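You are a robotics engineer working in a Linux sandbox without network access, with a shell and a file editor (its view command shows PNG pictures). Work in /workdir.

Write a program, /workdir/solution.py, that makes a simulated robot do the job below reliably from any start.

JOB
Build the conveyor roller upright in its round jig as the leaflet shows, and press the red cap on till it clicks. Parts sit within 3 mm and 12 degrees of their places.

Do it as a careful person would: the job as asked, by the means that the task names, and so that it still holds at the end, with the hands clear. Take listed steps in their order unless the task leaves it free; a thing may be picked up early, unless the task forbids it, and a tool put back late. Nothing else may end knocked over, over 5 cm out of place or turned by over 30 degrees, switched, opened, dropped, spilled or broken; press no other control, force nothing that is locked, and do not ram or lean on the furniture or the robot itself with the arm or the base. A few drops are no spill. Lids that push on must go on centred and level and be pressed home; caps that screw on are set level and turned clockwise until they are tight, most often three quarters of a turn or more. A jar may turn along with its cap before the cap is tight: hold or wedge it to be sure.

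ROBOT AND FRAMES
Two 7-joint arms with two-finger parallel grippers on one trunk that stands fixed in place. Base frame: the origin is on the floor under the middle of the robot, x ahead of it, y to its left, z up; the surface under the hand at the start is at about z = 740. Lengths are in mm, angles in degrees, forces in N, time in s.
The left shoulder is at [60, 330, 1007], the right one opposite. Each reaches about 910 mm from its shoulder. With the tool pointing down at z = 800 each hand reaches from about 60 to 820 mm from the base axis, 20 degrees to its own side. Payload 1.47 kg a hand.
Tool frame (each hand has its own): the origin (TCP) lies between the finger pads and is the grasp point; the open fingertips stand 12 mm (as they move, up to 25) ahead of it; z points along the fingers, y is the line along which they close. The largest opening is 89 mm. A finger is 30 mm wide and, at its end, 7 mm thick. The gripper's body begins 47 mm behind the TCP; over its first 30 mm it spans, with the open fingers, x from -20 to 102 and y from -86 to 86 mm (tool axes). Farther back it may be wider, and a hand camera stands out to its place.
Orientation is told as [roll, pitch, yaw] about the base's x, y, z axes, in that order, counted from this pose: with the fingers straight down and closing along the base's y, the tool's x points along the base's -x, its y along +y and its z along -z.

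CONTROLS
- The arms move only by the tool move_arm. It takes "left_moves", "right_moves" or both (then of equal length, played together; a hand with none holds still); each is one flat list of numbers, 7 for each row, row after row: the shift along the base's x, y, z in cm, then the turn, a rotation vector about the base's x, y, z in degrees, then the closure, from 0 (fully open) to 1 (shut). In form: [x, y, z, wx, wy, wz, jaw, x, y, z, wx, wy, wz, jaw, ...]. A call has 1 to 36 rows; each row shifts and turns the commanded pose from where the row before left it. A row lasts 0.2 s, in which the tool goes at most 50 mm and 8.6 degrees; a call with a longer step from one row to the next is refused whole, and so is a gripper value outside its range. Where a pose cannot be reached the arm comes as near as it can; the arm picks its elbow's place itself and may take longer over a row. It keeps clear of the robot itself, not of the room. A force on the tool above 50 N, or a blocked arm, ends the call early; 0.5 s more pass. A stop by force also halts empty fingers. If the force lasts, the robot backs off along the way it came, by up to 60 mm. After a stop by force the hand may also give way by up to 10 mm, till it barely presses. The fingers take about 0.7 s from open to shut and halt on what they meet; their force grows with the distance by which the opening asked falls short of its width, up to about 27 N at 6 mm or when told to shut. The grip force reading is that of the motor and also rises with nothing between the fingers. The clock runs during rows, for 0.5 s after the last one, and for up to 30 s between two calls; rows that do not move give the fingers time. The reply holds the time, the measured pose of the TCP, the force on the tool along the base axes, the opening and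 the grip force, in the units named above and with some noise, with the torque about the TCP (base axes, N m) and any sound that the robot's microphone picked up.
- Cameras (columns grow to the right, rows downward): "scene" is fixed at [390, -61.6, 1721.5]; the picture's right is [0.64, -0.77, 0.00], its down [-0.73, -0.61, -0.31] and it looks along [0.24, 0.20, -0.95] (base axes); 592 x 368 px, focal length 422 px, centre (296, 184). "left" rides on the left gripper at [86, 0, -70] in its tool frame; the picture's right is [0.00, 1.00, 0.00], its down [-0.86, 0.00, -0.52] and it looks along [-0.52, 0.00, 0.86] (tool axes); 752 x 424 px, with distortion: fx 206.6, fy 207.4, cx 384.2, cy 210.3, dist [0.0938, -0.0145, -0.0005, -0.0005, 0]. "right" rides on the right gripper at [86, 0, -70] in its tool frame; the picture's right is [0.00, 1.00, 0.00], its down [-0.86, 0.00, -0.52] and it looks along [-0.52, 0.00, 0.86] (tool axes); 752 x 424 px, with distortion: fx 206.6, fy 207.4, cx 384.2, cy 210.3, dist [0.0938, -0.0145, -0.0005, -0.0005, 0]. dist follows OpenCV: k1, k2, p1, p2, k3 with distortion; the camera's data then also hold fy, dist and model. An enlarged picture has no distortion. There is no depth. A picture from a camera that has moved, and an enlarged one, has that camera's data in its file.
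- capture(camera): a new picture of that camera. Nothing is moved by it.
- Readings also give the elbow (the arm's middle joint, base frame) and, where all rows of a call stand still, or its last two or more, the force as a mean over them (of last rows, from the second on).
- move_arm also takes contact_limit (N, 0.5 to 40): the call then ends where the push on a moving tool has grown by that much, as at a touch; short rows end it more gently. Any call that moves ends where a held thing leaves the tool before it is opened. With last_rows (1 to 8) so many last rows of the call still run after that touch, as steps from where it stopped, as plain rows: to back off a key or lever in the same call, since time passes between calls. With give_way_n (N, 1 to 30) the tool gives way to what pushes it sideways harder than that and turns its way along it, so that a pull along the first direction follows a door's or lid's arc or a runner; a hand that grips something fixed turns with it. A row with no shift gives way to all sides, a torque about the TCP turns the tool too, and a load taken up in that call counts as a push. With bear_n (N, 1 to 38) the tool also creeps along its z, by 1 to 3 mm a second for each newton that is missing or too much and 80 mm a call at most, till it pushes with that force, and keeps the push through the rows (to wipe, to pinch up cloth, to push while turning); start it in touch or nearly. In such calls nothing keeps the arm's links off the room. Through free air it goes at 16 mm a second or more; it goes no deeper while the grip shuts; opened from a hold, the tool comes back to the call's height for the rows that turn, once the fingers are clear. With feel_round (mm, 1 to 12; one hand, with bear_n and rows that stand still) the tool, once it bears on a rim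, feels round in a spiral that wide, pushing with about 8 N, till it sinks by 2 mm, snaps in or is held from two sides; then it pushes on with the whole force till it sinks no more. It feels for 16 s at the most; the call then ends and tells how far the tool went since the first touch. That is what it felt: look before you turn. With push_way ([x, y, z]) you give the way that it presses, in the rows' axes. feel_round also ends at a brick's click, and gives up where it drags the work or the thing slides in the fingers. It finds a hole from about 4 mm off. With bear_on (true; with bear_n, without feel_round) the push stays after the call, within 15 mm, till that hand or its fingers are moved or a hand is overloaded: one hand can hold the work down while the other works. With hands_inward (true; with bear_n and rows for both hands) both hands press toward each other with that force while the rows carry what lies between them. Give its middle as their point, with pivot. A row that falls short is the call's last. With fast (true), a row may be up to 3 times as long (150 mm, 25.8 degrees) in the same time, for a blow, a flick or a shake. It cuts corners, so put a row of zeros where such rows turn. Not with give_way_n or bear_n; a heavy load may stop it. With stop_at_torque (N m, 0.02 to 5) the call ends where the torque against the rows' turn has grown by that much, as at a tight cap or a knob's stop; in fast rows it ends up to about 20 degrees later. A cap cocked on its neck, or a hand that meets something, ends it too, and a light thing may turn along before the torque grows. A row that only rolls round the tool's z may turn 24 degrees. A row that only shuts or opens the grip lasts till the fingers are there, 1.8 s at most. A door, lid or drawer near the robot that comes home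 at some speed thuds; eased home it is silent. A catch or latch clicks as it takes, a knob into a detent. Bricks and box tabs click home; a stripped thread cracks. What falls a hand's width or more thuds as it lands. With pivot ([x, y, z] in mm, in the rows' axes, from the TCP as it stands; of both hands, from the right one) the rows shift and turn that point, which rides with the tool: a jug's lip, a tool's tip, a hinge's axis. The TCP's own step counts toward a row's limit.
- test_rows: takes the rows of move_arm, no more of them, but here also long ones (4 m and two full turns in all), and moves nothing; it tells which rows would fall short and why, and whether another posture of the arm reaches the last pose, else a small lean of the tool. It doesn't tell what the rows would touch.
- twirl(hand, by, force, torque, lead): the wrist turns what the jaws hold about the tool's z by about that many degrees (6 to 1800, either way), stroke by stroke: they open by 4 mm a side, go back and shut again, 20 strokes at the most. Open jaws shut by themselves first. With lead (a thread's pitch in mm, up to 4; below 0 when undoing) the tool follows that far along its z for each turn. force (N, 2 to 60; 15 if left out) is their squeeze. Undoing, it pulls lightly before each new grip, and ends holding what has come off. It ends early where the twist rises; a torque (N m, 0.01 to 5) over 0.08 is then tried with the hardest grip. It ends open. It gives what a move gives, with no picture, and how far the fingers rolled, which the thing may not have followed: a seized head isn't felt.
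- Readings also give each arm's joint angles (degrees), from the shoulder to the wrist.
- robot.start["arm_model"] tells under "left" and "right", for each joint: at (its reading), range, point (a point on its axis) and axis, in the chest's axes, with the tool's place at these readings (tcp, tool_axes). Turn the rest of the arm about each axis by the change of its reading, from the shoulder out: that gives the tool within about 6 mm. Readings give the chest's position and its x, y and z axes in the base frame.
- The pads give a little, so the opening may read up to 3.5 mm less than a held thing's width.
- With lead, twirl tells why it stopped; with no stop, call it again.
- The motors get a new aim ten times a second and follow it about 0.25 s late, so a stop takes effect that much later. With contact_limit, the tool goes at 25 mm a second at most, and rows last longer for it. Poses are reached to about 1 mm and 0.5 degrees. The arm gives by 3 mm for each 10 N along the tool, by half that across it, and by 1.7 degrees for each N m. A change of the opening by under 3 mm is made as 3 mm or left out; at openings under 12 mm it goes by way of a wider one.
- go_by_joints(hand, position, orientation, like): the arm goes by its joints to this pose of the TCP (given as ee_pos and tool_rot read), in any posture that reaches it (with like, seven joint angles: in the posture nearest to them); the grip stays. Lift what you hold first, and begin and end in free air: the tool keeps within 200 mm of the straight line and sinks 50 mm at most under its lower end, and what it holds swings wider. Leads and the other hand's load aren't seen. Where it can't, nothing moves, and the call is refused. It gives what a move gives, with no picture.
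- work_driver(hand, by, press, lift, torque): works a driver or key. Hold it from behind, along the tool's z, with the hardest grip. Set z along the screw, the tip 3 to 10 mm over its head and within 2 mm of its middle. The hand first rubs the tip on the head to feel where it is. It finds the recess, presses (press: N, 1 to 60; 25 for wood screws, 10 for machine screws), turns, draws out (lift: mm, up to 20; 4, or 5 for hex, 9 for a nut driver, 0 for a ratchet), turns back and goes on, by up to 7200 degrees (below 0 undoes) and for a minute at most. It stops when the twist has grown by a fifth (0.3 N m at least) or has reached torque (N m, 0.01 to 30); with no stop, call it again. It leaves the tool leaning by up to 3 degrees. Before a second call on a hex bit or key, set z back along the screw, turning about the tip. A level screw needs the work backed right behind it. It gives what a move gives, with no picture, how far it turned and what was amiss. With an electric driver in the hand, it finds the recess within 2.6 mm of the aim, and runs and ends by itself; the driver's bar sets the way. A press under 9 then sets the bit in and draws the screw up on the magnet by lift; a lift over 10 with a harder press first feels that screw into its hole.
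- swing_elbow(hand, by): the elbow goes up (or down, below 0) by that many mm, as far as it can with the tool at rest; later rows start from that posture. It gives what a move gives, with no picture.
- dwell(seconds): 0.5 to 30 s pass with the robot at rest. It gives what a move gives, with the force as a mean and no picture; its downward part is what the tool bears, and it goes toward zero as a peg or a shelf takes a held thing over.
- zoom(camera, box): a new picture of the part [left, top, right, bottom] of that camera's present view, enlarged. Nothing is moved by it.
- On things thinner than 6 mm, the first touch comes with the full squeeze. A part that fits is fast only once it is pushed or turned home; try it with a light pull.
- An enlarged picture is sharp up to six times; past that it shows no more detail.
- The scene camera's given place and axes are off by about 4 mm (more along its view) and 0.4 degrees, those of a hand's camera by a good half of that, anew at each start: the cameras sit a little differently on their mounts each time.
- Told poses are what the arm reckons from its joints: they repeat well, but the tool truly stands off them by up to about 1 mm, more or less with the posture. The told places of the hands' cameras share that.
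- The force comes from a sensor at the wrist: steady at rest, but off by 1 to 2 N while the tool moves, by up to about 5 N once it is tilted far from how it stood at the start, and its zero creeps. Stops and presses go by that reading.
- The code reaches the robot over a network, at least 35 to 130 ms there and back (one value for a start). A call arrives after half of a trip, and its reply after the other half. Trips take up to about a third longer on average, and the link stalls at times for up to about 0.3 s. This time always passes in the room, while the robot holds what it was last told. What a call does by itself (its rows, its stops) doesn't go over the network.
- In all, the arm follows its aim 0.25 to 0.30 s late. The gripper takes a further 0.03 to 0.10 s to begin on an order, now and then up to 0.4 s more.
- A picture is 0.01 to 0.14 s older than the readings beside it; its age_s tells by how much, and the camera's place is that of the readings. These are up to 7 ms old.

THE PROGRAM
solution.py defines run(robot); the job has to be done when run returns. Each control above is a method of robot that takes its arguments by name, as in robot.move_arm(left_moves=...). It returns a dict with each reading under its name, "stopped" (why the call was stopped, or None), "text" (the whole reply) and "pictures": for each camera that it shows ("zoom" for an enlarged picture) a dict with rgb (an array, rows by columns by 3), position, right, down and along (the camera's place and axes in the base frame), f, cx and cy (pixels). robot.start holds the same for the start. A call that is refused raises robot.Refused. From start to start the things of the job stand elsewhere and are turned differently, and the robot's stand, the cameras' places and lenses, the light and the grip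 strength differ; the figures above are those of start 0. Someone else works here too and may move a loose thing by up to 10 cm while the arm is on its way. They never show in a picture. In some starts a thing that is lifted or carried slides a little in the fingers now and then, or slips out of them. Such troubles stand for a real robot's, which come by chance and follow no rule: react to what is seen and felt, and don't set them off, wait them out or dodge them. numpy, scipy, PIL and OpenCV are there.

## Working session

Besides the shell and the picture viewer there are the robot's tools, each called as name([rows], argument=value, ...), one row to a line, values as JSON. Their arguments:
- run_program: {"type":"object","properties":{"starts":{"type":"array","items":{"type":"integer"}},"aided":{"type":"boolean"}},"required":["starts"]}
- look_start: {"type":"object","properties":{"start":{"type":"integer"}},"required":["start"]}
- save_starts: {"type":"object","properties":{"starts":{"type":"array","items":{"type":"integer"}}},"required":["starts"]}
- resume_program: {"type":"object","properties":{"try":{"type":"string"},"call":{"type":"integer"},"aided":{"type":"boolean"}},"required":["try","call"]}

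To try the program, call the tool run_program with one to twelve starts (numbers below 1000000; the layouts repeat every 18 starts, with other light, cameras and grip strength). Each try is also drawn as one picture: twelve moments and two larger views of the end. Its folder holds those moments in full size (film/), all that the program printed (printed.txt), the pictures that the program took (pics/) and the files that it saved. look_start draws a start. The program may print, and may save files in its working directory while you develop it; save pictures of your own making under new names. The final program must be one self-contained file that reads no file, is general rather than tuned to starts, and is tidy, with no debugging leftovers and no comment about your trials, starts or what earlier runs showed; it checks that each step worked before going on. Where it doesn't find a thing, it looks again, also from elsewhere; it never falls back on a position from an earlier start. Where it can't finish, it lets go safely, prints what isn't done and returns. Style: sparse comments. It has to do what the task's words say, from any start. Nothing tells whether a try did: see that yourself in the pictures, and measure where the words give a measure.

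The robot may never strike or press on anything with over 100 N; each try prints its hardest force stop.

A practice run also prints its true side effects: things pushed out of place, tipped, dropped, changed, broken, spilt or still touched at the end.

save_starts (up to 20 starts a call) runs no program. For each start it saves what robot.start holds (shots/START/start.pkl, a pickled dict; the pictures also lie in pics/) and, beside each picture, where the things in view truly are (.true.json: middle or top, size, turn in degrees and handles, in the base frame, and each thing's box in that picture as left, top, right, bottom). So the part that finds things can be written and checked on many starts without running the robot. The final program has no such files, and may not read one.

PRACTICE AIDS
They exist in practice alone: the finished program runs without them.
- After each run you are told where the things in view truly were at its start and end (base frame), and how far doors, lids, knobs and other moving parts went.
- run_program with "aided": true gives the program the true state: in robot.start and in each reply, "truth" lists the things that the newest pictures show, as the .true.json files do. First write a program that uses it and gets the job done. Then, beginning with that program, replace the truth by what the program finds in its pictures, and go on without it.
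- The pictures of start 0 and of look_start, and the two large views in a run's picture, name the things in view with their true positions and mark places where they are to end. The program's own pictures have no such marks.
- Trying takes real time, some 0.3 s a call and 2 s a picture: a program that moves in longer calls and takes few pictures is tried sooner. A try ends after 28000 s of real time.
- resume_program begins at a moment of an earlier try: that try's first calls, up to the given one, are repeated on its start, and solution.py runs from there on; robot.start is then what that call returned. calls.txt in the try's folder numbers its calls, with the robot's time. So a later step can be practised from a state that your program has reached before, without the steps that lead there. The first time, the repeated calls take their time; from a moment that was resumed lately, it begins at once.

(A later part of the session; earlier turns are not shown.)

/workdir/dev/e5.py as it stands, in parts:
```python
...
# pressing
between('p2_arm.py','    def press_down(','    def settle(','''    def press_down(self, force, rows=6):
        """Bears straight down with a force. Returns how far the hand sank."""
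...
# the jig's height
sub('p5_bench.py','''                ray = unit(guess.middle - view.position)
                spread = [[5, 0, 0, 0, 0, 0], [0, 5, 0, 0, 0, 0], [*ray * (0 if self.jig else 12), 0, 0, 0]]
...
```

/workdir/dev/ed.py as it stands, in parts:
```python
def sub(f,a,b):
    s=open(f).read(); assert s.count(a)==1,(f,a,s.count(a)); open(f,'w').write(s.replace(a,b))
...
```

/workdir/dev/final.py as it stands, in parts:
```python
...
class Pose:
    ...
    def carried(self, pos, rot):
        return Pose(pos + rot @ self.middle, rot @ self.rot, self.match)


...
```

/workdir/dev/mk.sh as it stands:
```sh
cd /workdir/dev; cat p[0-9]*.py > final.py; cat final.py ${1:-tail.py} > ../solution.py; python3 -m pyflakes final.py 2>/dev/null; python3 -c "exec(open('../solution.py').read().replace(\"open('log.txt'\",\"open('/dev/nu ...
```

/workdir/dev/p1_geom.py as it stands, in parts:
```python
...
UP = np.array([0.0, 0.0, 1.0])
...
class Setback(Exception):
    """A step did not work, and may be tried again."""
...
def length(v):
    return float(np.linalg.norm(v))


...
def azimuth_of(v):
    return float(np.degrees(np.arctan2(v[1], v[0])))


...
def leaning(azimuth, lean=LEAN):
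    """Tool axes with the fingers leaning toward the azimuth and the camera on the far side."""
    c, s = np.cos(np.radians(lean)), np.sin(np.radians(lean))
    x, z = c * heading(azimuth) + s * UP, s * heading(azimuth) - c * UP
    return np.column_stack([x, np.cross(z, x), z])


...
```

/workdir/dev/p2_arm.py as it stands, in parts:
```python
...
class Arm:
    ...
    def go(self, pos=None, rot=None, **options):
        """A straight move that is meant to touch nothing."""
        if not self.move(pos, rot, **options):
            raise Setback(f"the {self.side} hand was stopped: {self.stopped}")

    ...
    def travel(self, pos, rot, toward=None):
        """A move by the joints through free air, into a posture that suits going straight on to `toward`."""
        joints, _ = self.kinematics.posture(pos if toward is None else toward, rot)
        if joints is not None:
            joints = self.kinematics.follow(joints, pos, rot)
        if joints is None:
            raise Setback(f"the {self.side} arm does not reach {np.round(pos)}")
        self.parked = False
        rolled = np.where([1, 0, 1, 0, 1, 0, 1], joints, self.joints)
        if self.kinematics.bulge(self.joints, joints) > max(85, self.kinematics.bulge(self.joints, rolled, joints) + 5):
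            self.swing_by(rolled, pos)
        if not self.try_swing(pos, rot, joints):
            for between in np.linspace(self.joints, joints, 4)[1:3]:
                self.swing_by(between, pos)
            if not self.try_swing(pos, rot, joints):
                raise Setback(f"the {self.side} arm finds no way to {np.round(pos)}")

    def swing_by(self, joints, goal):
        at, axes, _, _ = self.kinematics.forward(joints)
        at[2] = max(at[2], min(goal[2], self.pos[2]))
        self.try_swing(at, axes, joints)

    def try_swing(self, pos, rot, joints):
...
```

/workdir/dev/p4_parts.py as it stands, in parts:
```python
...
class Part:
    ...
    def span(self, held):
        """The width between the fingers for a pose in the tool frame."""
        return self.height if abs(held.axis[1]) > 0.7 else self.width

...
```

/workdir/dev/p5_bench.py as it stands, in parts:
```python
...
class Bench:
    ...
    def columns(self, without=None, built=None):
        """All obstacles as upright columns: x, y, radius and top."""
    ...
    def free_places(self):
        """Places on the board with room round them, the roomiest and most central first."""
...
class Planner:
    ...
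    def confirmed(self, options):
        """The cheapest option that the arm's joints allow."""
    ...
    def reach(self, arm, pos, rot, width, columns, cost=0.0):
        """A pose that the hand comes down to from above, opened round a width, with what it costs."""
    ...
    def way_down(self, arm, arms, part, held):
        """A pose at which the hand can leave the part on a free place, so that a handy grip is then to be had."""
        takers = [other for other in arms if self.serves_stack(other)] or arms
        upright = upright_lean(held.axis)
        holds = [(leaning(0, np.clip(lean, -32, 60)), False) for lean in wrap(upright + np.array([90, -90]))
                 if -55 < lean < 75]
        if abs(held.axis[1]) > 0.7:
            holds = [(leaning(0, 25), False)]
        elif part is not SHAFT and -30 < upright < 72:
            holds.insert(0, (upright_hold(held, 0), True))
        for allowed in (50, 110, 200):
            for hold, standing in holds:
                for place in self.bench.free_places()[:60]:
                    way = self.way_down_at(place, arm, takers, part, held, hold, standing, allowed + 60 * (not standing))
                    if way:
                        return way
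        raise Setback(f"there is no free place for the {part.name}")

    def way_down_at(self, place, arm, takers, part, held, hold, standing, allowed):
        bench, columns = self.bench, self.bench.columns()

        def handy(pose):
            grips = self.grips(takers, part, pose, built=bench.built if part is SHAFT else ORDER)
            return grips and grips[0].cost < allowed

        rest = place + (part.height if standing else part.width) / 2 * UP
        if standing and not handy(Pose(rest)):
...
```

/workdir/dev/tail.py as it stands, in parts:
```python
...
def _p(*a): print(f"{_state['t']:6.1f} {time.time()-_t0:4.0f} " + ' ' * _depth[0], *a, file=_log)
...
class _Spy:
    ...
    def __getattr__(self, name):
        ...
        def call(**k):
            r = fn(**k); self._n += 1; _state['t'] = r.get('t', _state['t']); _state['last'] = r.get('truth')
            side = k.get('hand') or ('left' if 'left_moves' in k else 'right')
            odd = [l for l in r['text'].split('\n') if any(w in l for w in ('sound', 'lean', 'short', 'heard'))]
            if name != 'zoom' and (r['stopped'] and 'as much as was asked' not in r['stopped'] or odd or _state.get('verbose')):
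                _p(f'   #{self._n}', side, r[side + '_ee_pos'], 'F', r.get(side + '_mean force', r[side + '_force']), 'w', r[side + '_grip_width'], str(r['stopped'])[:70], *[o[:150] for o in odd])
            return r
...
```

```bash
cd /workdir/dev; cat ed.py; cat > e8.py <<'E'
from ed import *
sub('p2_arm.py', '''        if not self.try_swing(pos, rot, joints):
            for between in np.linspace(self.joints, joints, 4)[1:3]:
                self.swing_by(between, pos)
            if not self.try_swing(pos, rot, joints):
                raise Setback(f"the {self.side} arm finds no way to {np.round(pos)}")
''', '''        for stages in (1, 4, 12):
            for between in np.linspace(self.joints, joints, stages + 1)[1:-1]:
                self.swing_by(between, pos)
            if self.try_swing(pos, rot, joints):
                return
        self.go(pos, rot)
        if length(self.pos - pos) > 10:
            self.aim, self.aim_rot = self.pos, self.rot
            raise Setback(f"the {self.side} arm finds no way to {np.round(pos)}")
''')
sub('p5_bench.py', '''                    if way:
                        return way
        raise Setback(f"there is no free place for the {part.name}")
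''', '''                    if way:
                        return way
        for place in self.bench.free_places():
            rot = leaning(azimuth_of(place - arm.kinematics.shoulder), 20)
            rims = part.rims(held.carried(np.zeros(3), rot))
            pos = place - rot @ held.middle * [1, 1, 0] + max(-rims[:, 2].min(), 30) * UP
            way = self.confirmed([self.reach(arm, pos, rot, part.span(held), self.bench.columns())])
            if way:
                return way
        raise Setback(f"there is no free place for the {part.name}")
''')
sub('tail.py', '''            r = fn(**k); self._n += 1;''', '''            try: r = fn(**k)
            except self._r.Refused as e: _p('   refused', name, str(e)[:60], np.round(k.get('position', [])), np.round(k.get('like', []))); raise
            self._n += 1;''')
E
python3 e8.py; sh mk.sh; cat p4_parts.py
```

```text
def sub(f,a,b):
    s=open(f).read(); assert s.count(a)==1,(f,a,s.count(a)); open(f,'w').write(s.replace(a,b))
def between(f,a,b,new):
    s=open(f).read(); assert s.count(a)==1,(f,a,s.count(a)); i=s.index(a); j=s.index(b,i+1) if b else len(s); open(f,'w').write(s[:i]+new+s[j:])


# ---------------------------------------------------------------- the parts

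@dataclass(frozen=True)
class Part:
    name: str
    colour: str
    width: float
    height: float
    shape: Shape
    reversible: bool = True
    sure: float = 0.6       # a match that leaves no doubt

    @property
    def six_sided(self):
        return bool(self.shape.hexagons)

    def span(self, held):
        """The width between the fingers for a pose in the tool frame."""
        return self.height if abs(held.axis[1]) > 0.7 else self.width

    def rims(self, pose):
        points = np.concatenate([ring(self.width / 2, h * self.height, 12)[:, 0] for h in np.linspace(-0.5, 0.5, 9)])
        return pose.middle + points @ pose.rot.T


def both_ends(*pairs):
    return tuple((size, side * height) for size, height in pairs for side in (1, -1))


def tube(name, colour, width, height, bore):
    outer, half = width / 2, height / 2
    return Part(name, colour, width, height,
                Shape(((outer, -half, half),), both_ends((outer, half - 0.6), (bore / 2, half)), bore=bore / 2))


WHEEL = Part("black wheel", "black", 50, 14, Shape(
    ((25, -3.5, 3.5), (10.5, -7, 7)), both_ends((25, 4), (21, 5), (20, 3.5), (10.5, 7)), both_ends((10.5, 7)), 5.8),
    sure=0.52)
GEAR = Part("orange gear", "orange", 42, 16, Shape(
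    ((17.5, -5, 5), (10.5, -8, 8)), both_ends((10.5, 8)), both_ends((10.5, 8)), 5.8, teeth=(18, 17.7, 21.6, 5)),
    sure=0.5)
LONG_SPACER = tube("white spacer", "white", 19, 36, 12.2)
SHORT_SPACER = tube("blue spacer", "blue", 19, 22, 12.2)
BUSH = tube("yellow bush", "yellow", 22, 14, 8.5)
CAP = Part("red cap", "red", 16, 14, Shape(
    ((8, -7, 4.5), (5, 4.5, 7)), ((7.8, -6.9), (8, 4.5), (5, 7), (4.2, -7))), reversible=False)
JIG = Part("jig", "grey", 90, 41, Shape(
    ((45, -20.5, -4), (16, -4, 20)), ((45, -20.5), (45.1, -3.5), (44.05, -3.5), (15.55, 20.5), (5.05, 20.5))),
    reversible=False)
JIG_BASE = Shape(JIG.shape.barrels[:1], JIG.shape.rings[:3])
SHAFT = Part("shaft", "grey", 11.5, 165, Shape(
    ((4.9, -80.5, -60.5), (9, -60.5, -56.5), (4, 59.5, 80)), ((3, -82.5), (9, -60.5), (9, -56.5), (2.6, 82.5)),
    prism=(10, -56.5, 55.5)), reversible=False, sure=0.42)
ORDER = (SHAFT, WHEEL, LONG_SPACER, WHEEL, SHORT_SPACER, WHEEL, GEAR, BUSH, CAP)
COLLAR = 4.0
BOTTOM_PIN = 22.0
TOP_PIN = 27.0
BOARD_THICKNESS = 6.0
BOARD_COLOUR = np.array([0.42, 0.57, 0.49], np.float32)
HUES = {"red": -3, "orange": 26, "yellow": 54, "blue": 217}


# ---------------------------------------------------------------- finding parts

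def greenish(view):
    red, green, blue = cv2.split(cv2.GaussianBlur(view.rgb, (0, 0), 1.0))
    return (green * green > 1.27 * red * blue) & (green > 1.08 * red) & (green > blue) & (green > 35)


def coloured(view, colour):
    """How much each pixel is of a colour, from 0 to 1, judged against the board's green."""
    board = greenish(view)
    if colour == "grey":
        return ~board
    gain = BOARD_COLOUR / np.median(view.rgb[board], 0) if board.mean() > 0.03 else np.float32(1 / 255)
    hue, saturation, value = cv2.split(cv2.cvtColor(cv2.GaussianBlur(view.rgb, (0, 0), 0.7) * gain, cv2.COLOR_RGB2HSV))
    if colour == "black":
        return (value < 0.4) & (saturation < 0.4) & ~(board & (value > 0.25))
    if colour == "white":
        return np.clip((value * (1 - saturation) - 0.48) / 0.25, 0, 1)
    reach = {"red": 17, "orange": 12, "yellow": 16, "blue": 20}[colour]
    return (np.abs(wrap(hue - HUES[colour])) < reach) & (saturation > 0.38) & (value > 0.15)


def spots(view, part, floor, hidden=None):
    """The pixels where a patch of the part's colour and size stands out most, each with its contrast."""
    scale = view.scale(view.onto(view.size / 2, floor))
    size = max(3, int(13 * scale) | 1)
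    mask = coloured(view, part.colour).astype(np.float32)
    if hidden is not None:
        mask[hidden] = 0
    mask = cv2.morphologyEx(mask, cv2.MORPH_CLOSE, cv2.getStructuringElement(cv2.MORPH_ELLIPSE, (size, size)))
    radius = scale * part.width / 2
    inner, outer = (ndimage.gaussian_filter(mask, share * radius) for share in (0.6, 1.3))
    contrast = inner - outer
    peaks = np.argwhere((contrast == ndimage.maximum_filter(contrast, int(2 * radius))) & (contrast > 0.13))
    found = [(float(contrast[row, column]), np.array([column, row], float)) for row, column in peaks]
    return sorted(found, key=lambda spot: -spot[0])


def upright_guesses(view, part, pixel, floor):
    tall = part.height > 1.5 * part.width
    return [Pose(view.onto(pixel, floor + part.height / 2 + rise) - rise * UP)
            for rise in ((0, part.height / 2) if tall else (0,))]


def other_guesses(view, part, pixel, floor):
    """The part propped on an edge, on its side or upside down."""
    ways = [(18, azimuth) for azimuth in (0, 90, 180, 270)]
    ways += [(90, azimuth) for azimuth in range(0, 180 if part.reversible else 360, 30)]
    ways += [] if part.reversible else [(180, 0)]
    return [Pose(view.onto(pixel, floor + (part.width if tilt == 90 else part.height) / 2),
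                 turn(tilt * heading(azimuth + 90))) for tilt, azimuth in ways]


def fit_part(views, part, guess, shift=2.5, tilt=7.0):
    spread = along(guess.rot, [shift] * 3 + [tilt, tilt, 6 if part.shape.teeth else 0])
    if abs(guess.axis[2]) < 0.1:
        spread = spread * [1, 1, 0.3, 0.2, 0.2, 1.3]
    pose = fit_closely(views, replace(part.shape, hexagons=()), guess, spread)
    return fit_flats(views, part.shape, pose) if part.six_sided else pose


def flipped(pose):
    return Pose(pose.middle, pose.rot @ turn([180, 0, 0]), pose.match)


def colour_share(view, part, pose):
    """How much of the part's body, as the pose puts it in the picture, has the part's colour."""
    body = Pose(pose.middle, 0.8 * pose.rot)
    return float(view.sample(coloured(view, part.colour).astype(np.float32), part.rims(body)[None]).mean())


def overlap(view, part, pose, patch):
    """How well the part's silhouette and a patch of pixels cover each other, from 0 to 1."""
    points = np.concatenate([ring(*r)[:, 0] for r in part.shape.rings]) @ pose.rot.T + pose.middle
    hull = cv2.convexHull(np.int32(16 * view.project(points).clip(-9000, 9000)))
    silhouette = cv2.fillConvexPoly(np.zeros(patch.shape, np.uint8), hull, 1, shift=4) > 0
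    return (silhouette & patch).sum() / max((silhouette | patch).sum(), 1)


def patch_at(view, part, pixel, floor):
    """The pixels of a smooth, plainly coloured part."""
    if part.colour not in HUES or part.shape.teeth:
        return None
    rows, columns = np.indices(view.rgb.shape[:2])
    near = np.hypot(columns - pixel[0], rows - pixel[1]) < 1.2 * part.width * view.scale(view.onto(pixel, floor))
    points = cv2.findNonZero(np.uint8(ndimage.binary_opening(coloured(view, part.colour) & near, iterations=2)))
    return None if points is None else cv2.fillConvexPoly(np.zeros(near.shape, np.uint8), cv2.convexHull(points), 1) > 0


def recognise(view, part, pixels, floor):
    """The part's pose at one of the pixels, the first that leaves no doubt or else the likeliest."""
    best, top = None, -1.0
    rounds = [(upright_guesses,), (other_guesses,)] if part.reversible else [(upright_guesses, other_guesses)]
    for kinds, pixel in product(rounds, pixels):
        patch = patch_at(view, part, pixel, floor)
        for guess in (guess for guesses in kinds for guess in guesses(view, part, pixel, floor)):
            pose = fit_part([view], part, guess)
            merit = pose.match - (0 if patch is None else 3 * np.clip(0.96 - overlap(view, part, pose, patch), 0, 0.15))
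            if merit > top:
                best, top = pose, merit
        if top > part.sure:
            break
    return best if best and best.match > 0.65 * part.sure else None


def streaks(view, floor, count):
    """The middle and direction of the thin streaks that differ most from the board."""
    board = greenish(view)
    if board.mean() < 0.03:
        return []
    z, pitch = floor + 14, 2.0
    middle = view.onto(view.size / 2, z)
    steps = np.arange(-200, 201) * pitch
    points = middle + np.stack([*np.meshgrid(steps, steps, indexing="ij"), np.zeros((len(steps),) * 2)], -1)
    unlike = np.linalg.norm(view.rgb / np.median(view.rgb[board], 0) - 1, axis=2).clip(0, 0.5).astype(np.float32)
    flat = view.sample(np.maximum(unlike, np.float32(0.5) * ~board), points)
    flat[~view.shows(points)] = 0.5
    offsets = np.stack(np.meshgrid(*[np.arange(-42, 43) * pitch] * 2, indexing="ij"), -1)
    found = []
    for azimuth in range(0, 180, 5):
        ahead, aside = offsets @ heading(azimuth)[:2], offsets @ heading(azimuth + 90)[:2]
        strips = [np.float32((np.abs(ahead) < 78) & (np.abs(aside - at) < 3.5)) for at in (0, -14, 14)]
        streak, left, right = (cv2.filter2D(flat, -1, strip / strip.sum()) for strip in strips)
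        contrast = streak - np.maximum(left, right)
        peak = np.unravel_index(contrast.argmax(), contrast.shape)
        found.append((contrast[peak], azimuth, points[peak]))
    guesses = []
    for contrast, azimuth, point in sorted(found, key=lambda f: -f[0]):
        if contrast > 0.05 and all(length(other - point) > 50 for other, _ in guesses):
            guesses.append((point, azimuth))
    return guesses[:count]


def lying(azimuth):
    return np.column_stack([UP, heading(azimuth - 90), heading(azimuth)])


def fit_lying_shaft(views, guess):
    """The shaft's pose at the height and slope of the guess."""
    guesses = [Pose(guess.at(shift), guess.rot) for shift in (-9, 0, 9)]
    rough = best_fit(views, SHAFT.shape, guesses, along(guess.rot, [0, 2, 4, 1.5, 0, 0]), blurs=(2, 1.2, 0.6, 0.3))
    return fit_closely(views, SHAFT.shape, rough, along(rough.rot, [0.3, 1.5, 1.5, 0.5, 0.1, 2]))


def right_way_round(views, poses):
    """That pose of the shaft with which its collar and pins suit the pictures best."""
    return max(poses, key=lambda pose: pose.match + match_of(views, replace(SHAFT.shape, prism=()), pose, 0.3))


def find_lying_shaft(view, floor, count):
    return [right_way_round([view], [fit_lying_shaft([view], Pose(point, lying(azimuth + way))) for way in (0, 180)])
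            for point, azimuth in streaks(view, floor, count)]


def triangulate_shaft(above, near, pose, floor):
    """The shaft's pose from two pictures: it may lie in its cradle, on the board or across something."""
    views, pixel = [above, near], above.project(pose.middle)

    def guesses(rests):
        return [Pose(above.onto(pixel, floor + height), turn(slope * heading(azimuth + 90)) @ lying(azimuth))
                for height, slope in rests for azimuth in azimuth_of(pose.axis) + np.array([0, 180])]

    level = right_way_round(views, [fit_lying_shaft(views, guess) for guess in guesses([(21, 0), (7, 2)])])
    rests = [(height, slope) for height in range(9, 36, 2) for slope in range(-20, 21, 2) if height > 4 + abs(slope)]
    others = sorted(guesses(rests), key=lambda guess: -match_of(views, SHAFT.shape, guess, 0.8))[:12:4]
    propped = best_fit(views, SHAFT.shape, others, [1.5, 1.5, 1.5, 1, 1, 1], blurs=(0.7, 0.3, 0.1))
    return propped if propped.match > level.match + 0.12 else level


def fit_held(view, part, expected):
    """The pose of a part between the fingers, in which it may have slid down or swivelled."""
    _, rot, opening = view.hand
    if part is SHAFT:
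        across = unit(np.cross(rot[:, 1], expected.axis))
        square = np.column_stack([across, np.cross(expected.axis, across), expected.axis])
        expected = replace(expected, rot=square @ turn(UP * (30 if opening < 10.6 else 0)))
    spin = [0, 0, 0, *expected.axis * (part.six_sided or part is SHAFT)]
    sliding = np.r_[along(rot, [0.7, 0.2, 0.7, 0, 0, 0]), [[0, 0, 2.5, 0, 0, 0], spin]]
    swivelling = np.r_[along(rot, [1, 0.2, 1, 0, 1 if part is SHAFT else 4, 0]), [[0, 0, 1.5, 0, 0, 0], spin]]
    slid = best_of(*(fit_closely([view], part.shape, expected.changed(np.r_[-sunk * UP, 0, 0, 0]), sliding)
                     for sunk in ((0, 7, 14) if part.height > 20 else (0, 5))))
    poses = [fit_closely([view], part.shape, slid, swivelling)]
    if max(slid.match, poses[0].match) < min(part.sure, expected.match - 0.08):
        swivels = [slid.changed(np.r_[0, 0, 0, pitch * rot[:, 1]]) for pitch in (-30, -18, -7, 7, 18, 30)]
        poses += [fit_closely([view], part.shape, guess, 2 * swivelling) if part is SHAFT else fit_part([view], part, guess)
                  for guess in swivels]
    swivelled = best_of(*poses)
    return swivelled if swivelled.match > slid.match + (0.01 if part is SHAFT else 0.07) else slid


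def shaft_top(free):
    """The shape of as much of the standing shaft as sticks out, with heights counted from its tip."""
    pin, rings = ((4, -min(free, 23), -2.5),), ((2.6, 0), (4, -2.5))
    if free < TOP_PIN + 5:
        return Shape(pin, rings)
    return Shape(pin, rings, ((10, -TOP_PIN),), prism=(10, -min(free, 55), -TOP_PIN))
```

```bash
cd /workdir; grep -c "stages" solution.py; grep -n "refused" solution.py | head -3; tail -3 solution.py
```

```text
2
1904:            except self._r.Refused as e: _p('   refused', name, str(e)[:60], np.round(k.get('position', [])), np.round(k.get('like', []))); raise
    try: _run(_Spy(robot))
    except Exception: _p(traceback.format_exc()); print(traceback.format_exc()[-600:])
    pickle.dump(_views, open('views.pkl', 'wb'))
```

run_program(starts=[1,2,18,19,20,21,22,23,24,25], aided=true)

```text
start 1: the program ran to its end; ended at 726 s after 441 calls; force stops 0; side effects: none; picture: runs/027_start1/film.png
truly, at the start (base frame, mm): round roller jig middle [639.0, -45.0, 766.0], turned 152.0 degrees; six-sided roller shaft middle [550.0, -11.0, 767.0], turned -91.0 degrees; black conveyor wheel middle [550.0, 131.0, 753.0], turned -56.0 degrees; long white spacer middle [669.0, 67.0, 764.0], turned -69.0 degrees; black conveyor wheel middle [754.0, -117.0, 753.0], turned 164.0 degrees; short blue spacer middle [462.0, -164.0, 751.0], turned 98.0 degrees; black conveyor wheel middle [583.0, 238.0, 753.0], turned 104.0 degrees; orange drive gear middle [573.0, -178.0, 754.0], turned 97.0 degrees; yellow bearing bush middle [469.0, -238.0, 751.0], turned -107.0 degrees; red retaining cap middle [477.0, 49.0, 753.0], turned 65.0 degrees; roller kit board middle [625.0, -10.0, 754.0], turned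 -90.0 degrees
truly, at the end (base frame, mm): round roller jig middle [639.0, -45.0, 766.0], turned 152.0 degrees; six-sided roller shaft middle [639.0, -45.0, 847.0], turned -30.0 degrees; black conveyor wheel middle [640.0, -45.0, 848.0], turned -90.0 degrees; long white spacer middle [639.0, -45.0, 823.0], turned -78.0 degrees; black conveyor wheel middle [639.0, -45.0, 798.0], turned 151.0 degrees; short blue spacer middle [639.0, -45.0, 866.0], turned 106.0 degrees; black conveyor wheel middle [639.0, -45.0, 884.0], turned 90.0 degrees; orange drive gear middle [640.0, -45.0, 899.0], turned 90.0 degrees; yellow bearing bush middle [640.0, -45.0, 914.0], turned -88.0 degrees; red retaining cap middle [639.0, -45.0, 929.0], turned 55.0 degrees; plate cassette middle [90.0, 610.0, 979.0], turned -90.0 degrees
Setback: the right hand was stopped: stopped in row 6 (right hand): the held thing left the tool; the commanded pose is now the measured one.

start 2: the program ran to its end; ended at 659 s after 395 calls; force stops 0; side effects: none; picture: runs/027_start2/film.png
truly, at the start (base frame, mm): round roller jig middle [679.0, 67.0, 766.0], turned 150.0 degrees; six-sided roller shaft middle [550.0, -11.0, 767.0], turned -107.0 degrees; black conveyor wheel middle [634.0, 265.0, 753.0], turned 154.0 degrees; long white spacer middle [706.0, -176.0, 764.0], turned -70.0 degrees; black conveyor wheel middle [548.0, 245.0, 753.0], turned 122.0 degrees; short blue spacer middle [736.0, -221.0, 757.0], turned -56.0 degrees; black conveyor wheel middle [494.0, 65.0, 753.0], turned 15.0 degrees; orange drive gear middle [464.0, -11.0, 751.0], turned -11.0 degrees; yellow bearing bush middle [670.0, -112.0, 753.0], turned -38.0 degrees; red retaining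 cap middle [718.0, -128.0, 753.0], turned -153.0 degrees; roller kit board middle [625.0, -10.0, 754.0], turned -90.0 degrees; blue resist-coated plate middle [142.0, 610.0, 1052.0], turned -90.0 degrees
truly, at the end (base frame, mm): round roller jig middle [679.0, 67.0, 766.0], turned 150.0 degrees; six-sided roller shaft middle [679.0, 67.0, 847.0], turned -9.0 degrees; black conveyor wheel middle [679.0, 67.0, 848.0], turned 116.0 degrees; long white spacer middle [679.0, 67.0, 823.0], turned -59.0 degrees; black conveyor wheel middle [679.0, 67.0, 884.0], turned 113.0 degrees; short blue spacer middle [679.0, 67.0, 866.0], turned -35.0 degrees; black conveyor wheel middle [679.0, 67.0, 798.0], turned 51.0 degrees; orange drive gear middle [679.0, 67.0, 899.0], turned -11.0 degrees; yellow bearing bush middle [679.0, 67.0, 914.0], turned -23.0 degrees; red retaining cap middle [679.0, 67.0, 929.0], turned -138.0 degrees; plate cassette middle [90.0, 610.0, 979.0], turned -90.0 degrees
Setback: the right hand was stopped: stopped in row 6 (right hand): the held thing left the tool; the commanded pose is now the measured one.

start 18: the program ran to its end; ended at 758 s after 452 calls; force stops 0; side effects: none; picture: runs/027_start18/film.png
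truly, at the start (base frame, mm): round roller jig middle [709.0, 32.0, 766.0], turned -38.0 degrees; six-sided roller shaft middle [600.0, -11.0, 767.0], turned -100.0 degrees; black conveyor wheel middle [588.0, 185.0, 753.0], turned 178.0 degrees; long white spacer middle [561.0, 131.0, 764.0], turned -30.0 degrees; black conveyor wheel middle [668.0, 326.0, 753.0], turned -9.0 degrees; short blue spacer middle [560.0, -2.0, 757.0], turned -66.0 degrees; black conveyor wheel middle [724.0, 240.0, 753.0], turned -76.0 degrees; orange drive gear middle [698.0, -197.0, 754.0], turned -39.0 degrees; yellow bearing bush middle [643.0, -101.0, 753.0], turned 134.0 degrees; red retaining cap middle [541.0, -271.0, 753.0], turned -119.0 degrees; blue resist-coated plate middle [222.0, 610.0, 1052.0], turned -90.0 degrees; plate cassette middle [140.0, 610.0, 979.0], turned -90.0 degrees
truly, at the end (base frame, mm): round roller jig middle [709.0, 32.0, 766.0], turned -38.0 degrees; six-sided roller shaft middle [709.0, 32.0, 847.0], turned 25.0 degrees; black conveyor wheel middle [709.0, 32.0, 798.0], turned 144.0 degrees; long white spacer middle [710.0, 32.0, 823.0], turned -38.0 degrees; black conveyor wheel middle [710.0, 32.0, 884.0], turned -35.0 degrees; short blue spacer middle [710.0, 32.0, 866.0], turned -77.0 degrees; black conveyor wheel middle [710.0, 32.0, 848.0], turned -95.0 degrees; orange drive gear middle [710.0, 32.0, 899.0], turned -36.0 degrees; yellow bearing bush middle [710.0, 32.0, 914.0], turned 140.0 degrees; red retaining cap middle [709.0, 32.0, 929.0], turned -100.0 degrees; blue resist-coated plate middle [222.0, 610.0, 1052.0], turned -90.0 degrees; plate cassette middle [140.0, 610.0, 979.0], turned -90.0 degrees
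Setback: the shaft does not go into the jig.

start 19: the program ran to its end; ended at 660 s after 404 calls; force stops 0; side effects: none; picture: runs/027_start19/film.png
truly, at the start (base frame, mm): round roller jig middle [639.0, -45.0, 766.0], turned 152.0 degrees; six-sided roller shaft middle [550.0, -11.0, 767.0], turned -91.0 degrees; black conveyor wheel middle [550.0, 131.0, 753.0], turned -56.0 degrees; long white spacer middle [669.0, 67.0, 764.0], turned -69.0 degrees; black conveyor wheel middle [754.0, -117.0, 753.0], turned 164.0 degrees; short blue spacer middle [462.0, -164.0, 751.0], turned 98.0 degrees; black conveyor wheel middle [583.0, 238.0, 753.0], turned 104.0 degrees; orange drive gear middle [573.0, -178.0, 754.0], turned 97.0 degrees; yellow bearing bush middle [469.0, -238.0, 751.0], turned -107.0 degrees; red retaining cap middle [477.0, 49.0, 753.0], turned 65.0 degrees; roller kit board middle [625.0, -10.0, 754.0], turned -90.0 degrees
truly, at the end (base frame, mm): round roller jig middle [639.0, -45.0, 766.0], turned 152.0 degrees; six-sided roller shaft middle [639.0, -45.0, 847.0], turned -31.0 degrees; black conveyor wheel middle [640.0, -45.0, 848.0], turned -91.0 degrees; long white spacer middle [640.0, -45.0, 823.0], turned -78.0 degrees; black conveyor wheel middle [640.0, -45.0, 798.0], turned 149.0 degrees; short blue spacer middle [640.0, -45.0, 866.0], turned 107.0 degrees; black conveyor wheel middle [640.0, -45.0, 884.0], turned 89.0 degrees; orange drive gear middle [640.0, -45.0, 899.0], turned 90.0 degrees; yellow bearing bush middle [640.0, -45.0, 914.0], turned -89.0 degrees; red retaining cap middle [639.0, -45.0, 929.0], turned 54.0 degrees

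start 20: the program ran to its end; ended at 704 s after 434 calls; force stops 0; side effects: none; picture: runs/027_start20/film.png
truly, at the start (base frame, mm): round roller jig middle [679.0, 67.0, 766.0], turned 150.0 degrees; six-sided roller shaft middle [550.0, -11.0, 767.0], turned -107.0 degrees; black conveyor wheel middle [634.0, 265.0, 753.0], turned 154.0 degrees; long white spacer middle [706.0, -176.0, 764.0], turned -70.0 degrees; black conveyor wheel middle [548.0, 245.0, 753.0], turned 122.0 degrees; short blue spacer middle [736.0, -221.0, 757.0], turned -56.0 degrees; black conveyor wheel middle [494.0, 65.0, 753.0], turned 15.0 degrees; orange drive gear middle [464.0, -11.0, 751.0], turned -11.0 degrees; yellow bearing bush middle [670.0, -112.0, 753.0], turned -38.0 degrees; red retaining cap middle [718.0, -128.0, 753.0], turned -153.0 degrees; roller kit board middle [625.0, -10.0, 754.0], turned -90.0 degrees
truly, at the end (base frame, mm): round roller jig middle [679.0, 67.0, 766.0], turned 150.0 degrees; six-sided roller shaft middle [679.0, 67.0, 847.0], turned -21.0 degrees; black conveyor wheel middle [679.0, 66.0, 848.0], turned 159.0 degrees; long white spacer middle [680.0, 67.0, 823.0], turned -54.0 degrees; black conveyor wheel middle [679.0, 67.0, 884.0], turned 104.0 degrees; short blue spacer middle [680.0, 67.0, 866.0], turned -44.0 degrees; black conveyor wheel middle [679.0, 67.0, 798.0], turned 35.0 degrees; orange drive gear middle [679.0, 67.0, 899.0], turned 33.0 degrees; yellow bearing bush middle [680.0, 67.0, 914.0], turned -29.0 degrees; red retaining cap middle [679.0, 67.0, 929.0], turned -145.0 degrees
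Setback: the right hand was stopped: stopped in row 5 (right hand): the held thing left the tool; the commanded pose is now the measured one.

start 21: the program ran to its end; ended at 616 s after 368 calls; force stops 0; side effects: none; picture: runs/027_start21/film.png
truly, at the start (base frame, mm): round roller jig middle [698.0, 46.0, 766.0], turned -179.0 degrees; six-sided roller shaft middle [600.0, -11.0, 767.0], turned -94.0 degrees; black conveyor wheel middle [654.0, 166.0, 753.0], turned 178.0 degrees; long white spacer middle [701.0, -33.0, 764.0], turned 54.0 degrees; black conveyor wheel middle [564.0, 247.0, 753.0], turned -144.0 degrees; short blue spacer middle [792.0, -255.0, 757.0], turned 101.0 degrees; black conveyor wheel middle [687.0, 290.0, 753.0], turned 142.0 degrees; orange drive gear middle [570.0, -207.0, 754.0], turned -12.0 degrees; yellow bearing bush middle [577.0, -309.0, 753.0], turned 37.0 degrees; red retaining cap middle [781.0, -130.0, 753.0], turned 57.0 degrees; roller kit board middle [675.0, -10.0, 754.0], turned -90.0 degrees
truly, at the end (base frame, mm): round roller jig middle [698.0, 46.0, 766.0], turned -179.0 degrees; six-sided roller shaft middle [698.0, 46.0, 847.0], turned -21.0 degrees; black conveyor wheel middle [698.0, 46.0, 798.0], turned 160.0 degrees; long white spacer middle [699.0, 46.0, 823.0], turned 54.0 degrees; black conveyor wheel middle [699.0, 46.0, 848.0], turned -141.0 degrees; short blue spacer middle [698.0, 46.0, 866.0], turned 121.0 degrees; black conveyor wheel middle [699.0, 46.0, 884.0], turned 100.0 degrees; orange drive gear middle [699.0, 46.0, 899.0], turned -21.0 degrees; yellow bearing bush middle [699.0, 46.0, 914.0], turned 68.0 degrees; red retaining cap middle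 [698.0, 46.0, 929.0], turned 68.0 degrees; plate cassette middle [140.0, 610.0, 979.0], turned -90.0 degrees

start 22: the program ran to its end; ended at 988 s after 554 calls; force stops 0; side effects: none; picture: runs/027_start22/film.png
truly, at the start (base frame, mm): round roller jig middle [649.0, -244.0, 766.0], turned -118.0 degrees; six-sided roller shaft middle [650.0, 39.0, 767.0], turned -35.0 degrees; black conveyor wheel middle [579.0, 78.0, 753.0], turned -10.0 degrees; long white spacer middle [795.0, -255.0, 764.0], turned 76.0 degrees; black conveyor wheel middle [740.0, 222.0, 753.0], turned -56.0 degrees; short blue spacer middle [598.0, -20.0, 757.0], turned -30.0 degrees; black conveyor wheel middle [567.0, 198.0, 751.0], turned 160.0 degrees; orange drive gear middle [599.0, -120.0, 754.0], turned 80.0 degrees; yellow bearing bush middle [842.0, -195.0, 753.0], turned -17.0 degrees; red retaining cap middle [718.0, 71.0, 753.0], turned 30.0 degrees
truly, at the end (base frame, mm): round roller jig middle [649.0, -244.0, 766.0], turned -118.0 degrees; six-sided roller shaft middle [649.0, -244.0, 847.0], turned -36.0 degrees; black conveyor wheel middle [650.0, -244.0, 798.0], turned -35.0 degrees; long white spacer middle [650.0, -244.0, 823.0], turned 56.0 degrees; black conveyor wheel middle [650.0, -245.0, 884.0], turned -97.0 degrees; short blue spacer middle [649.0, -244.0, 866.0], turned -50.0 degrees; black conveyor wheel middle [650.0, -244.0, 848.0], turned 146.0 degrees; orange drive gear middle [650.0, -245.0, 899.0], turned 83.0 degrees; yellow bearing bush middle [650.0, -245.0, 914.0], turned 24.0 degrees; red retaining cap middle [649.0, -244.0, 929.0], turned 27.0 degrees; plate cassette middle [190.0, 660.0, 979.0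], turned -90.0 degrees
Setback: the shaft does not go into the jig.
Setback: the white spacer is no longer under the hand.
Setback: the right hand was stopped: stopped in row 1 (right hand): the held thing left the tool; the commanded pose is now the measured one.
Setback: the jig is not in sight.
Setback: the jig is not in sight.

start 23: the program ran to its end; ended at 901 s after 487 calls; force stops 0; side effects: none; picture: runs/027_start23/film.png
truly, at the start (base frame, mm): round roller jig middle [650.0, 49.0, 766.0], turned 96.0 degrees; six-sided roller shaft middle [550.0, -11.0, 767.0], turned -95.0 degrees; black conveyor wheel middle [487.0, 180.0, 753.0], turned 52.0 degrees; long white spacer middle [512.0, -106.0, 764.0], turned -169.0 degrees; black conveyor wheel middle [614.0, 185.0, 753.0], turned -13.0 degrees; short blue spacer middle [714.0, -145.0, 757.0], turned 63.0 degrees; black conveyor wheel middle [621.0, 276.0, 753.0], turned 139.0 degrees; orange drive gear middle [607.0, -299.0, 754.0], turned 164.0 degrees; yellow bearing bush middle [746.0, -43.0, 753.0], turned -58.0 degrees; red retaining cap middle [549.0, -216.0, 753.0], turned 50.0 degrees; roller kit board middle [625.0, -10.0, 754.0], turned -90.0 degrees
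truly, at the end (base frame, mm): round roller jig middle [650.0, 49.0, 766.0], turned 96.0 degrees; six-sided roller shaft middle [650.0, 49.0, 847.0], turned -28.0 degrees; black conveyor wheel middle [650.0, 49.0, 848.0], turned 35.0 degrees; long white spacer middle [650.0, 48.0, 823.0], turned -168.0 degrees; black conveyor wheel middle [650.0, 49.0, 798.0], turned -28.0 degrees; short blue spacer middle [564.0, -70.0, 756.0], turned 89.0 degrees; black conveyor wheel middle [621.0, 276.0, 753.0], turned 139.0 degrees; orange drive gear middle [607.0, -299.0, 754.0], turned 164.0 degrees; yellow bearing bush middle [746.0, -43.0, 753.0], turned -58.0 degrees; red retaining cap middle [549.0, -216.0, 753.0], turned 50.0 degrees
Setback: the shaft is not where it was seen.
Setback: the shaft is not where it was seen.
Setback: the right hand was stopped: stopped in row 6 (right hand): the held thing left the tool; the commanded pose is now the measured one.
Setback: the shaft's tip is not where it was.
Setback: the shaft's tip is not where it was.
Setback: the shaft's tip is not where it was.
Setback: the blue spacer is no longer under the hand.
Setback: no hand can get at the blue spacer.
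Setback: no hand can get at the blue spacer.
Setback: no hand can get at the blue spacer.
Setback: no hand can get at the blue spacer.
Setback: no hand can get at the blue spacer.
Not done: blue spacer, black wheel, orange gear, yellow bush, red cap.

start 24: the program ran to its end; ended at 783 s after 460 calls; force stops 0; side effects: none; picture: runs/027_start24/film.png
truly, at the start (base frame, mm): round roller jig middle [664.0, 53.0, 766.0], turned -66.0 degrees; six-sided roller shaft middle [550.0, -11.0, 767.0], turned -100.0 degrees; black conveyor wheel middle [673.0, 177.0, 753.0], turned -7.0 degrees; long white spacer middle [718.0, -93.0, 764.0], turned 88.0 degrees; black conveyor wheel middle [550.0, 259.0, 753.0], turned 7.0 degrees; short blue spacer middle [639.0, -179.0, 757.0], turned 113.0 degrees; black conveyor wheel middle [493.0, -44.0, 753.0], turned -140.0 degrees; orange drive gear middle [478.0, -228.0, 754.0], turned 116.0 degrees; yellow bearing bush middle [495.0, -168.0, 753.0], turned 83.0 degrees; red retaining cap middle [577.0, -223.0, 753.0], turned 162.0 degrees; roller kit board middle [625.0, -10.0, 754.0], turned -90.0 degrees
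truly, at the end (base frame, mm): round roller jig middle [664.0, 53.0, 766.0], turned -66.0 degrees; six-sided roller shaft middle [664.0, 53.0, 847.0], turned 27.0 degrees; black conveyor wheel middle [664.0, 53.0, 798.0], turned -34.0 degrees; long white spacer middle [665.0, 53.0, 823.0], turned 98.0 degrees; black conveyor wheel middle [664.0, 53.0, 884.0], turned -34.0 degrees; short blue spacer middle [664.0, 53.0, 866.0], turned 131.0 degrees; black conveyor wheel middle [664.0, 53.0, 848.0], turned -153.0 degrees; orange drive gear middle [665.0, 53.0, 899.0], turned 147.0 degrees; yellow bearing bush middle [664.0, 53.0, 914.0], turned 92.0 degrees; red retaining cap middle [664.0, 53.0, 929.0], turned -179.0 degrees
Setback: the shaft does not go into the jig.

start 25: the program ran to its end; ended at 550 s after 311 calls; force stops 0; side effects: none; picture: runs/027_start25/film.png
truly, at the start (base frame, mm): round roller jig middle [678.0, -71.0, 766.0], turned 178.0 degrees; six-sided roller shaft middle [600.0, -11.0, 767.0], turned -87.0 degrees; black conveyor wheel middle [626.0, 310.0, 753.0], turned -121.0 degrees; long white spacer middle [794.0, -201.0, 764.0], turned -176.0 degrees; black conveyor wheel middle [732.0, 109.0, 753.0], turned -54.0 degrees; short blue spacer middle [790.0, -79.0, 757.0], turned 140.0 degrees; black conveyor wheel middle [559.0, 229.0, 753.0], turned 25.0 degrees; orange drive gear middle [778.0, -260.0, 754.0], turned 156.0 degrees; yellow bearing bush middle [559.0, -76.0, 753.0], turned -57.0 degrees; red retaining cap middle [754.0, -94.0, 753.0], turned 179.0 degrees; roller kit board middle [675.0, -10.0, 754.0], turned -90.0 degrees; blue resist-coated plate middle [222.0, 610.0, 1052.0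], turned -90.0 degrees
truly, at the end (base frame, mm): round roller jig middle [678.0, -71.0, 766.0], turned 178.0 degrees; six-sided roller shaft middle [678.0, -71.0, 847.0], turned -30.0 degrees; black conveyor wheel middle [626.0, 310.0, 753.0], turned -121.0 degrees; long white spacer middle [678.0, -71.0, 823.0], turned -166.0 degrees; black conveyor wheel middle [678.0, -71.0, 798.0], turned -91.0 degrees; short blue spacer middle [790.0, -79.0, 757.0], turned 140.0 degrees; black conveyor wheel middle [559.0, 229.0, 753.0], turned 25.0 degrees; orange drive gear middle [778.0, -260.0, 754.0], turned 156.0 degrees; yellow bearing bush middle [559.0, -76.0, 753.0], turned -57.0 degrees; red retaining cap middle [754.0, -94.0, 753.0], turned 179.0 degrees; blue resist-coated plate middle [222.0, 610.0, 1052.0], turned -90.0 degrees; plate cassette middle [140.0, 610.0, 979.0], turned -90.0 degrees
Setback: the white spacer is not in its place.
Setback: the white spacer is not where it was seen.
Setback: the white spacer is not where it was seen.
Setback: the white spacer is not where it was seen.
Setback: the white spacer is not where it was seen.
Setback: the white spacer is not where it was seen.
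Setback: the white spacer is not where it was seen.
Setback: the white spacer is not where it was seen.
Setback: the white spacer is not where it was seen.
Setback: the white spacer is not where it was seen.
Not done: white spacer, black wheel, blue spacer, black wheel, orange gear, yellow bush, red cap.
```

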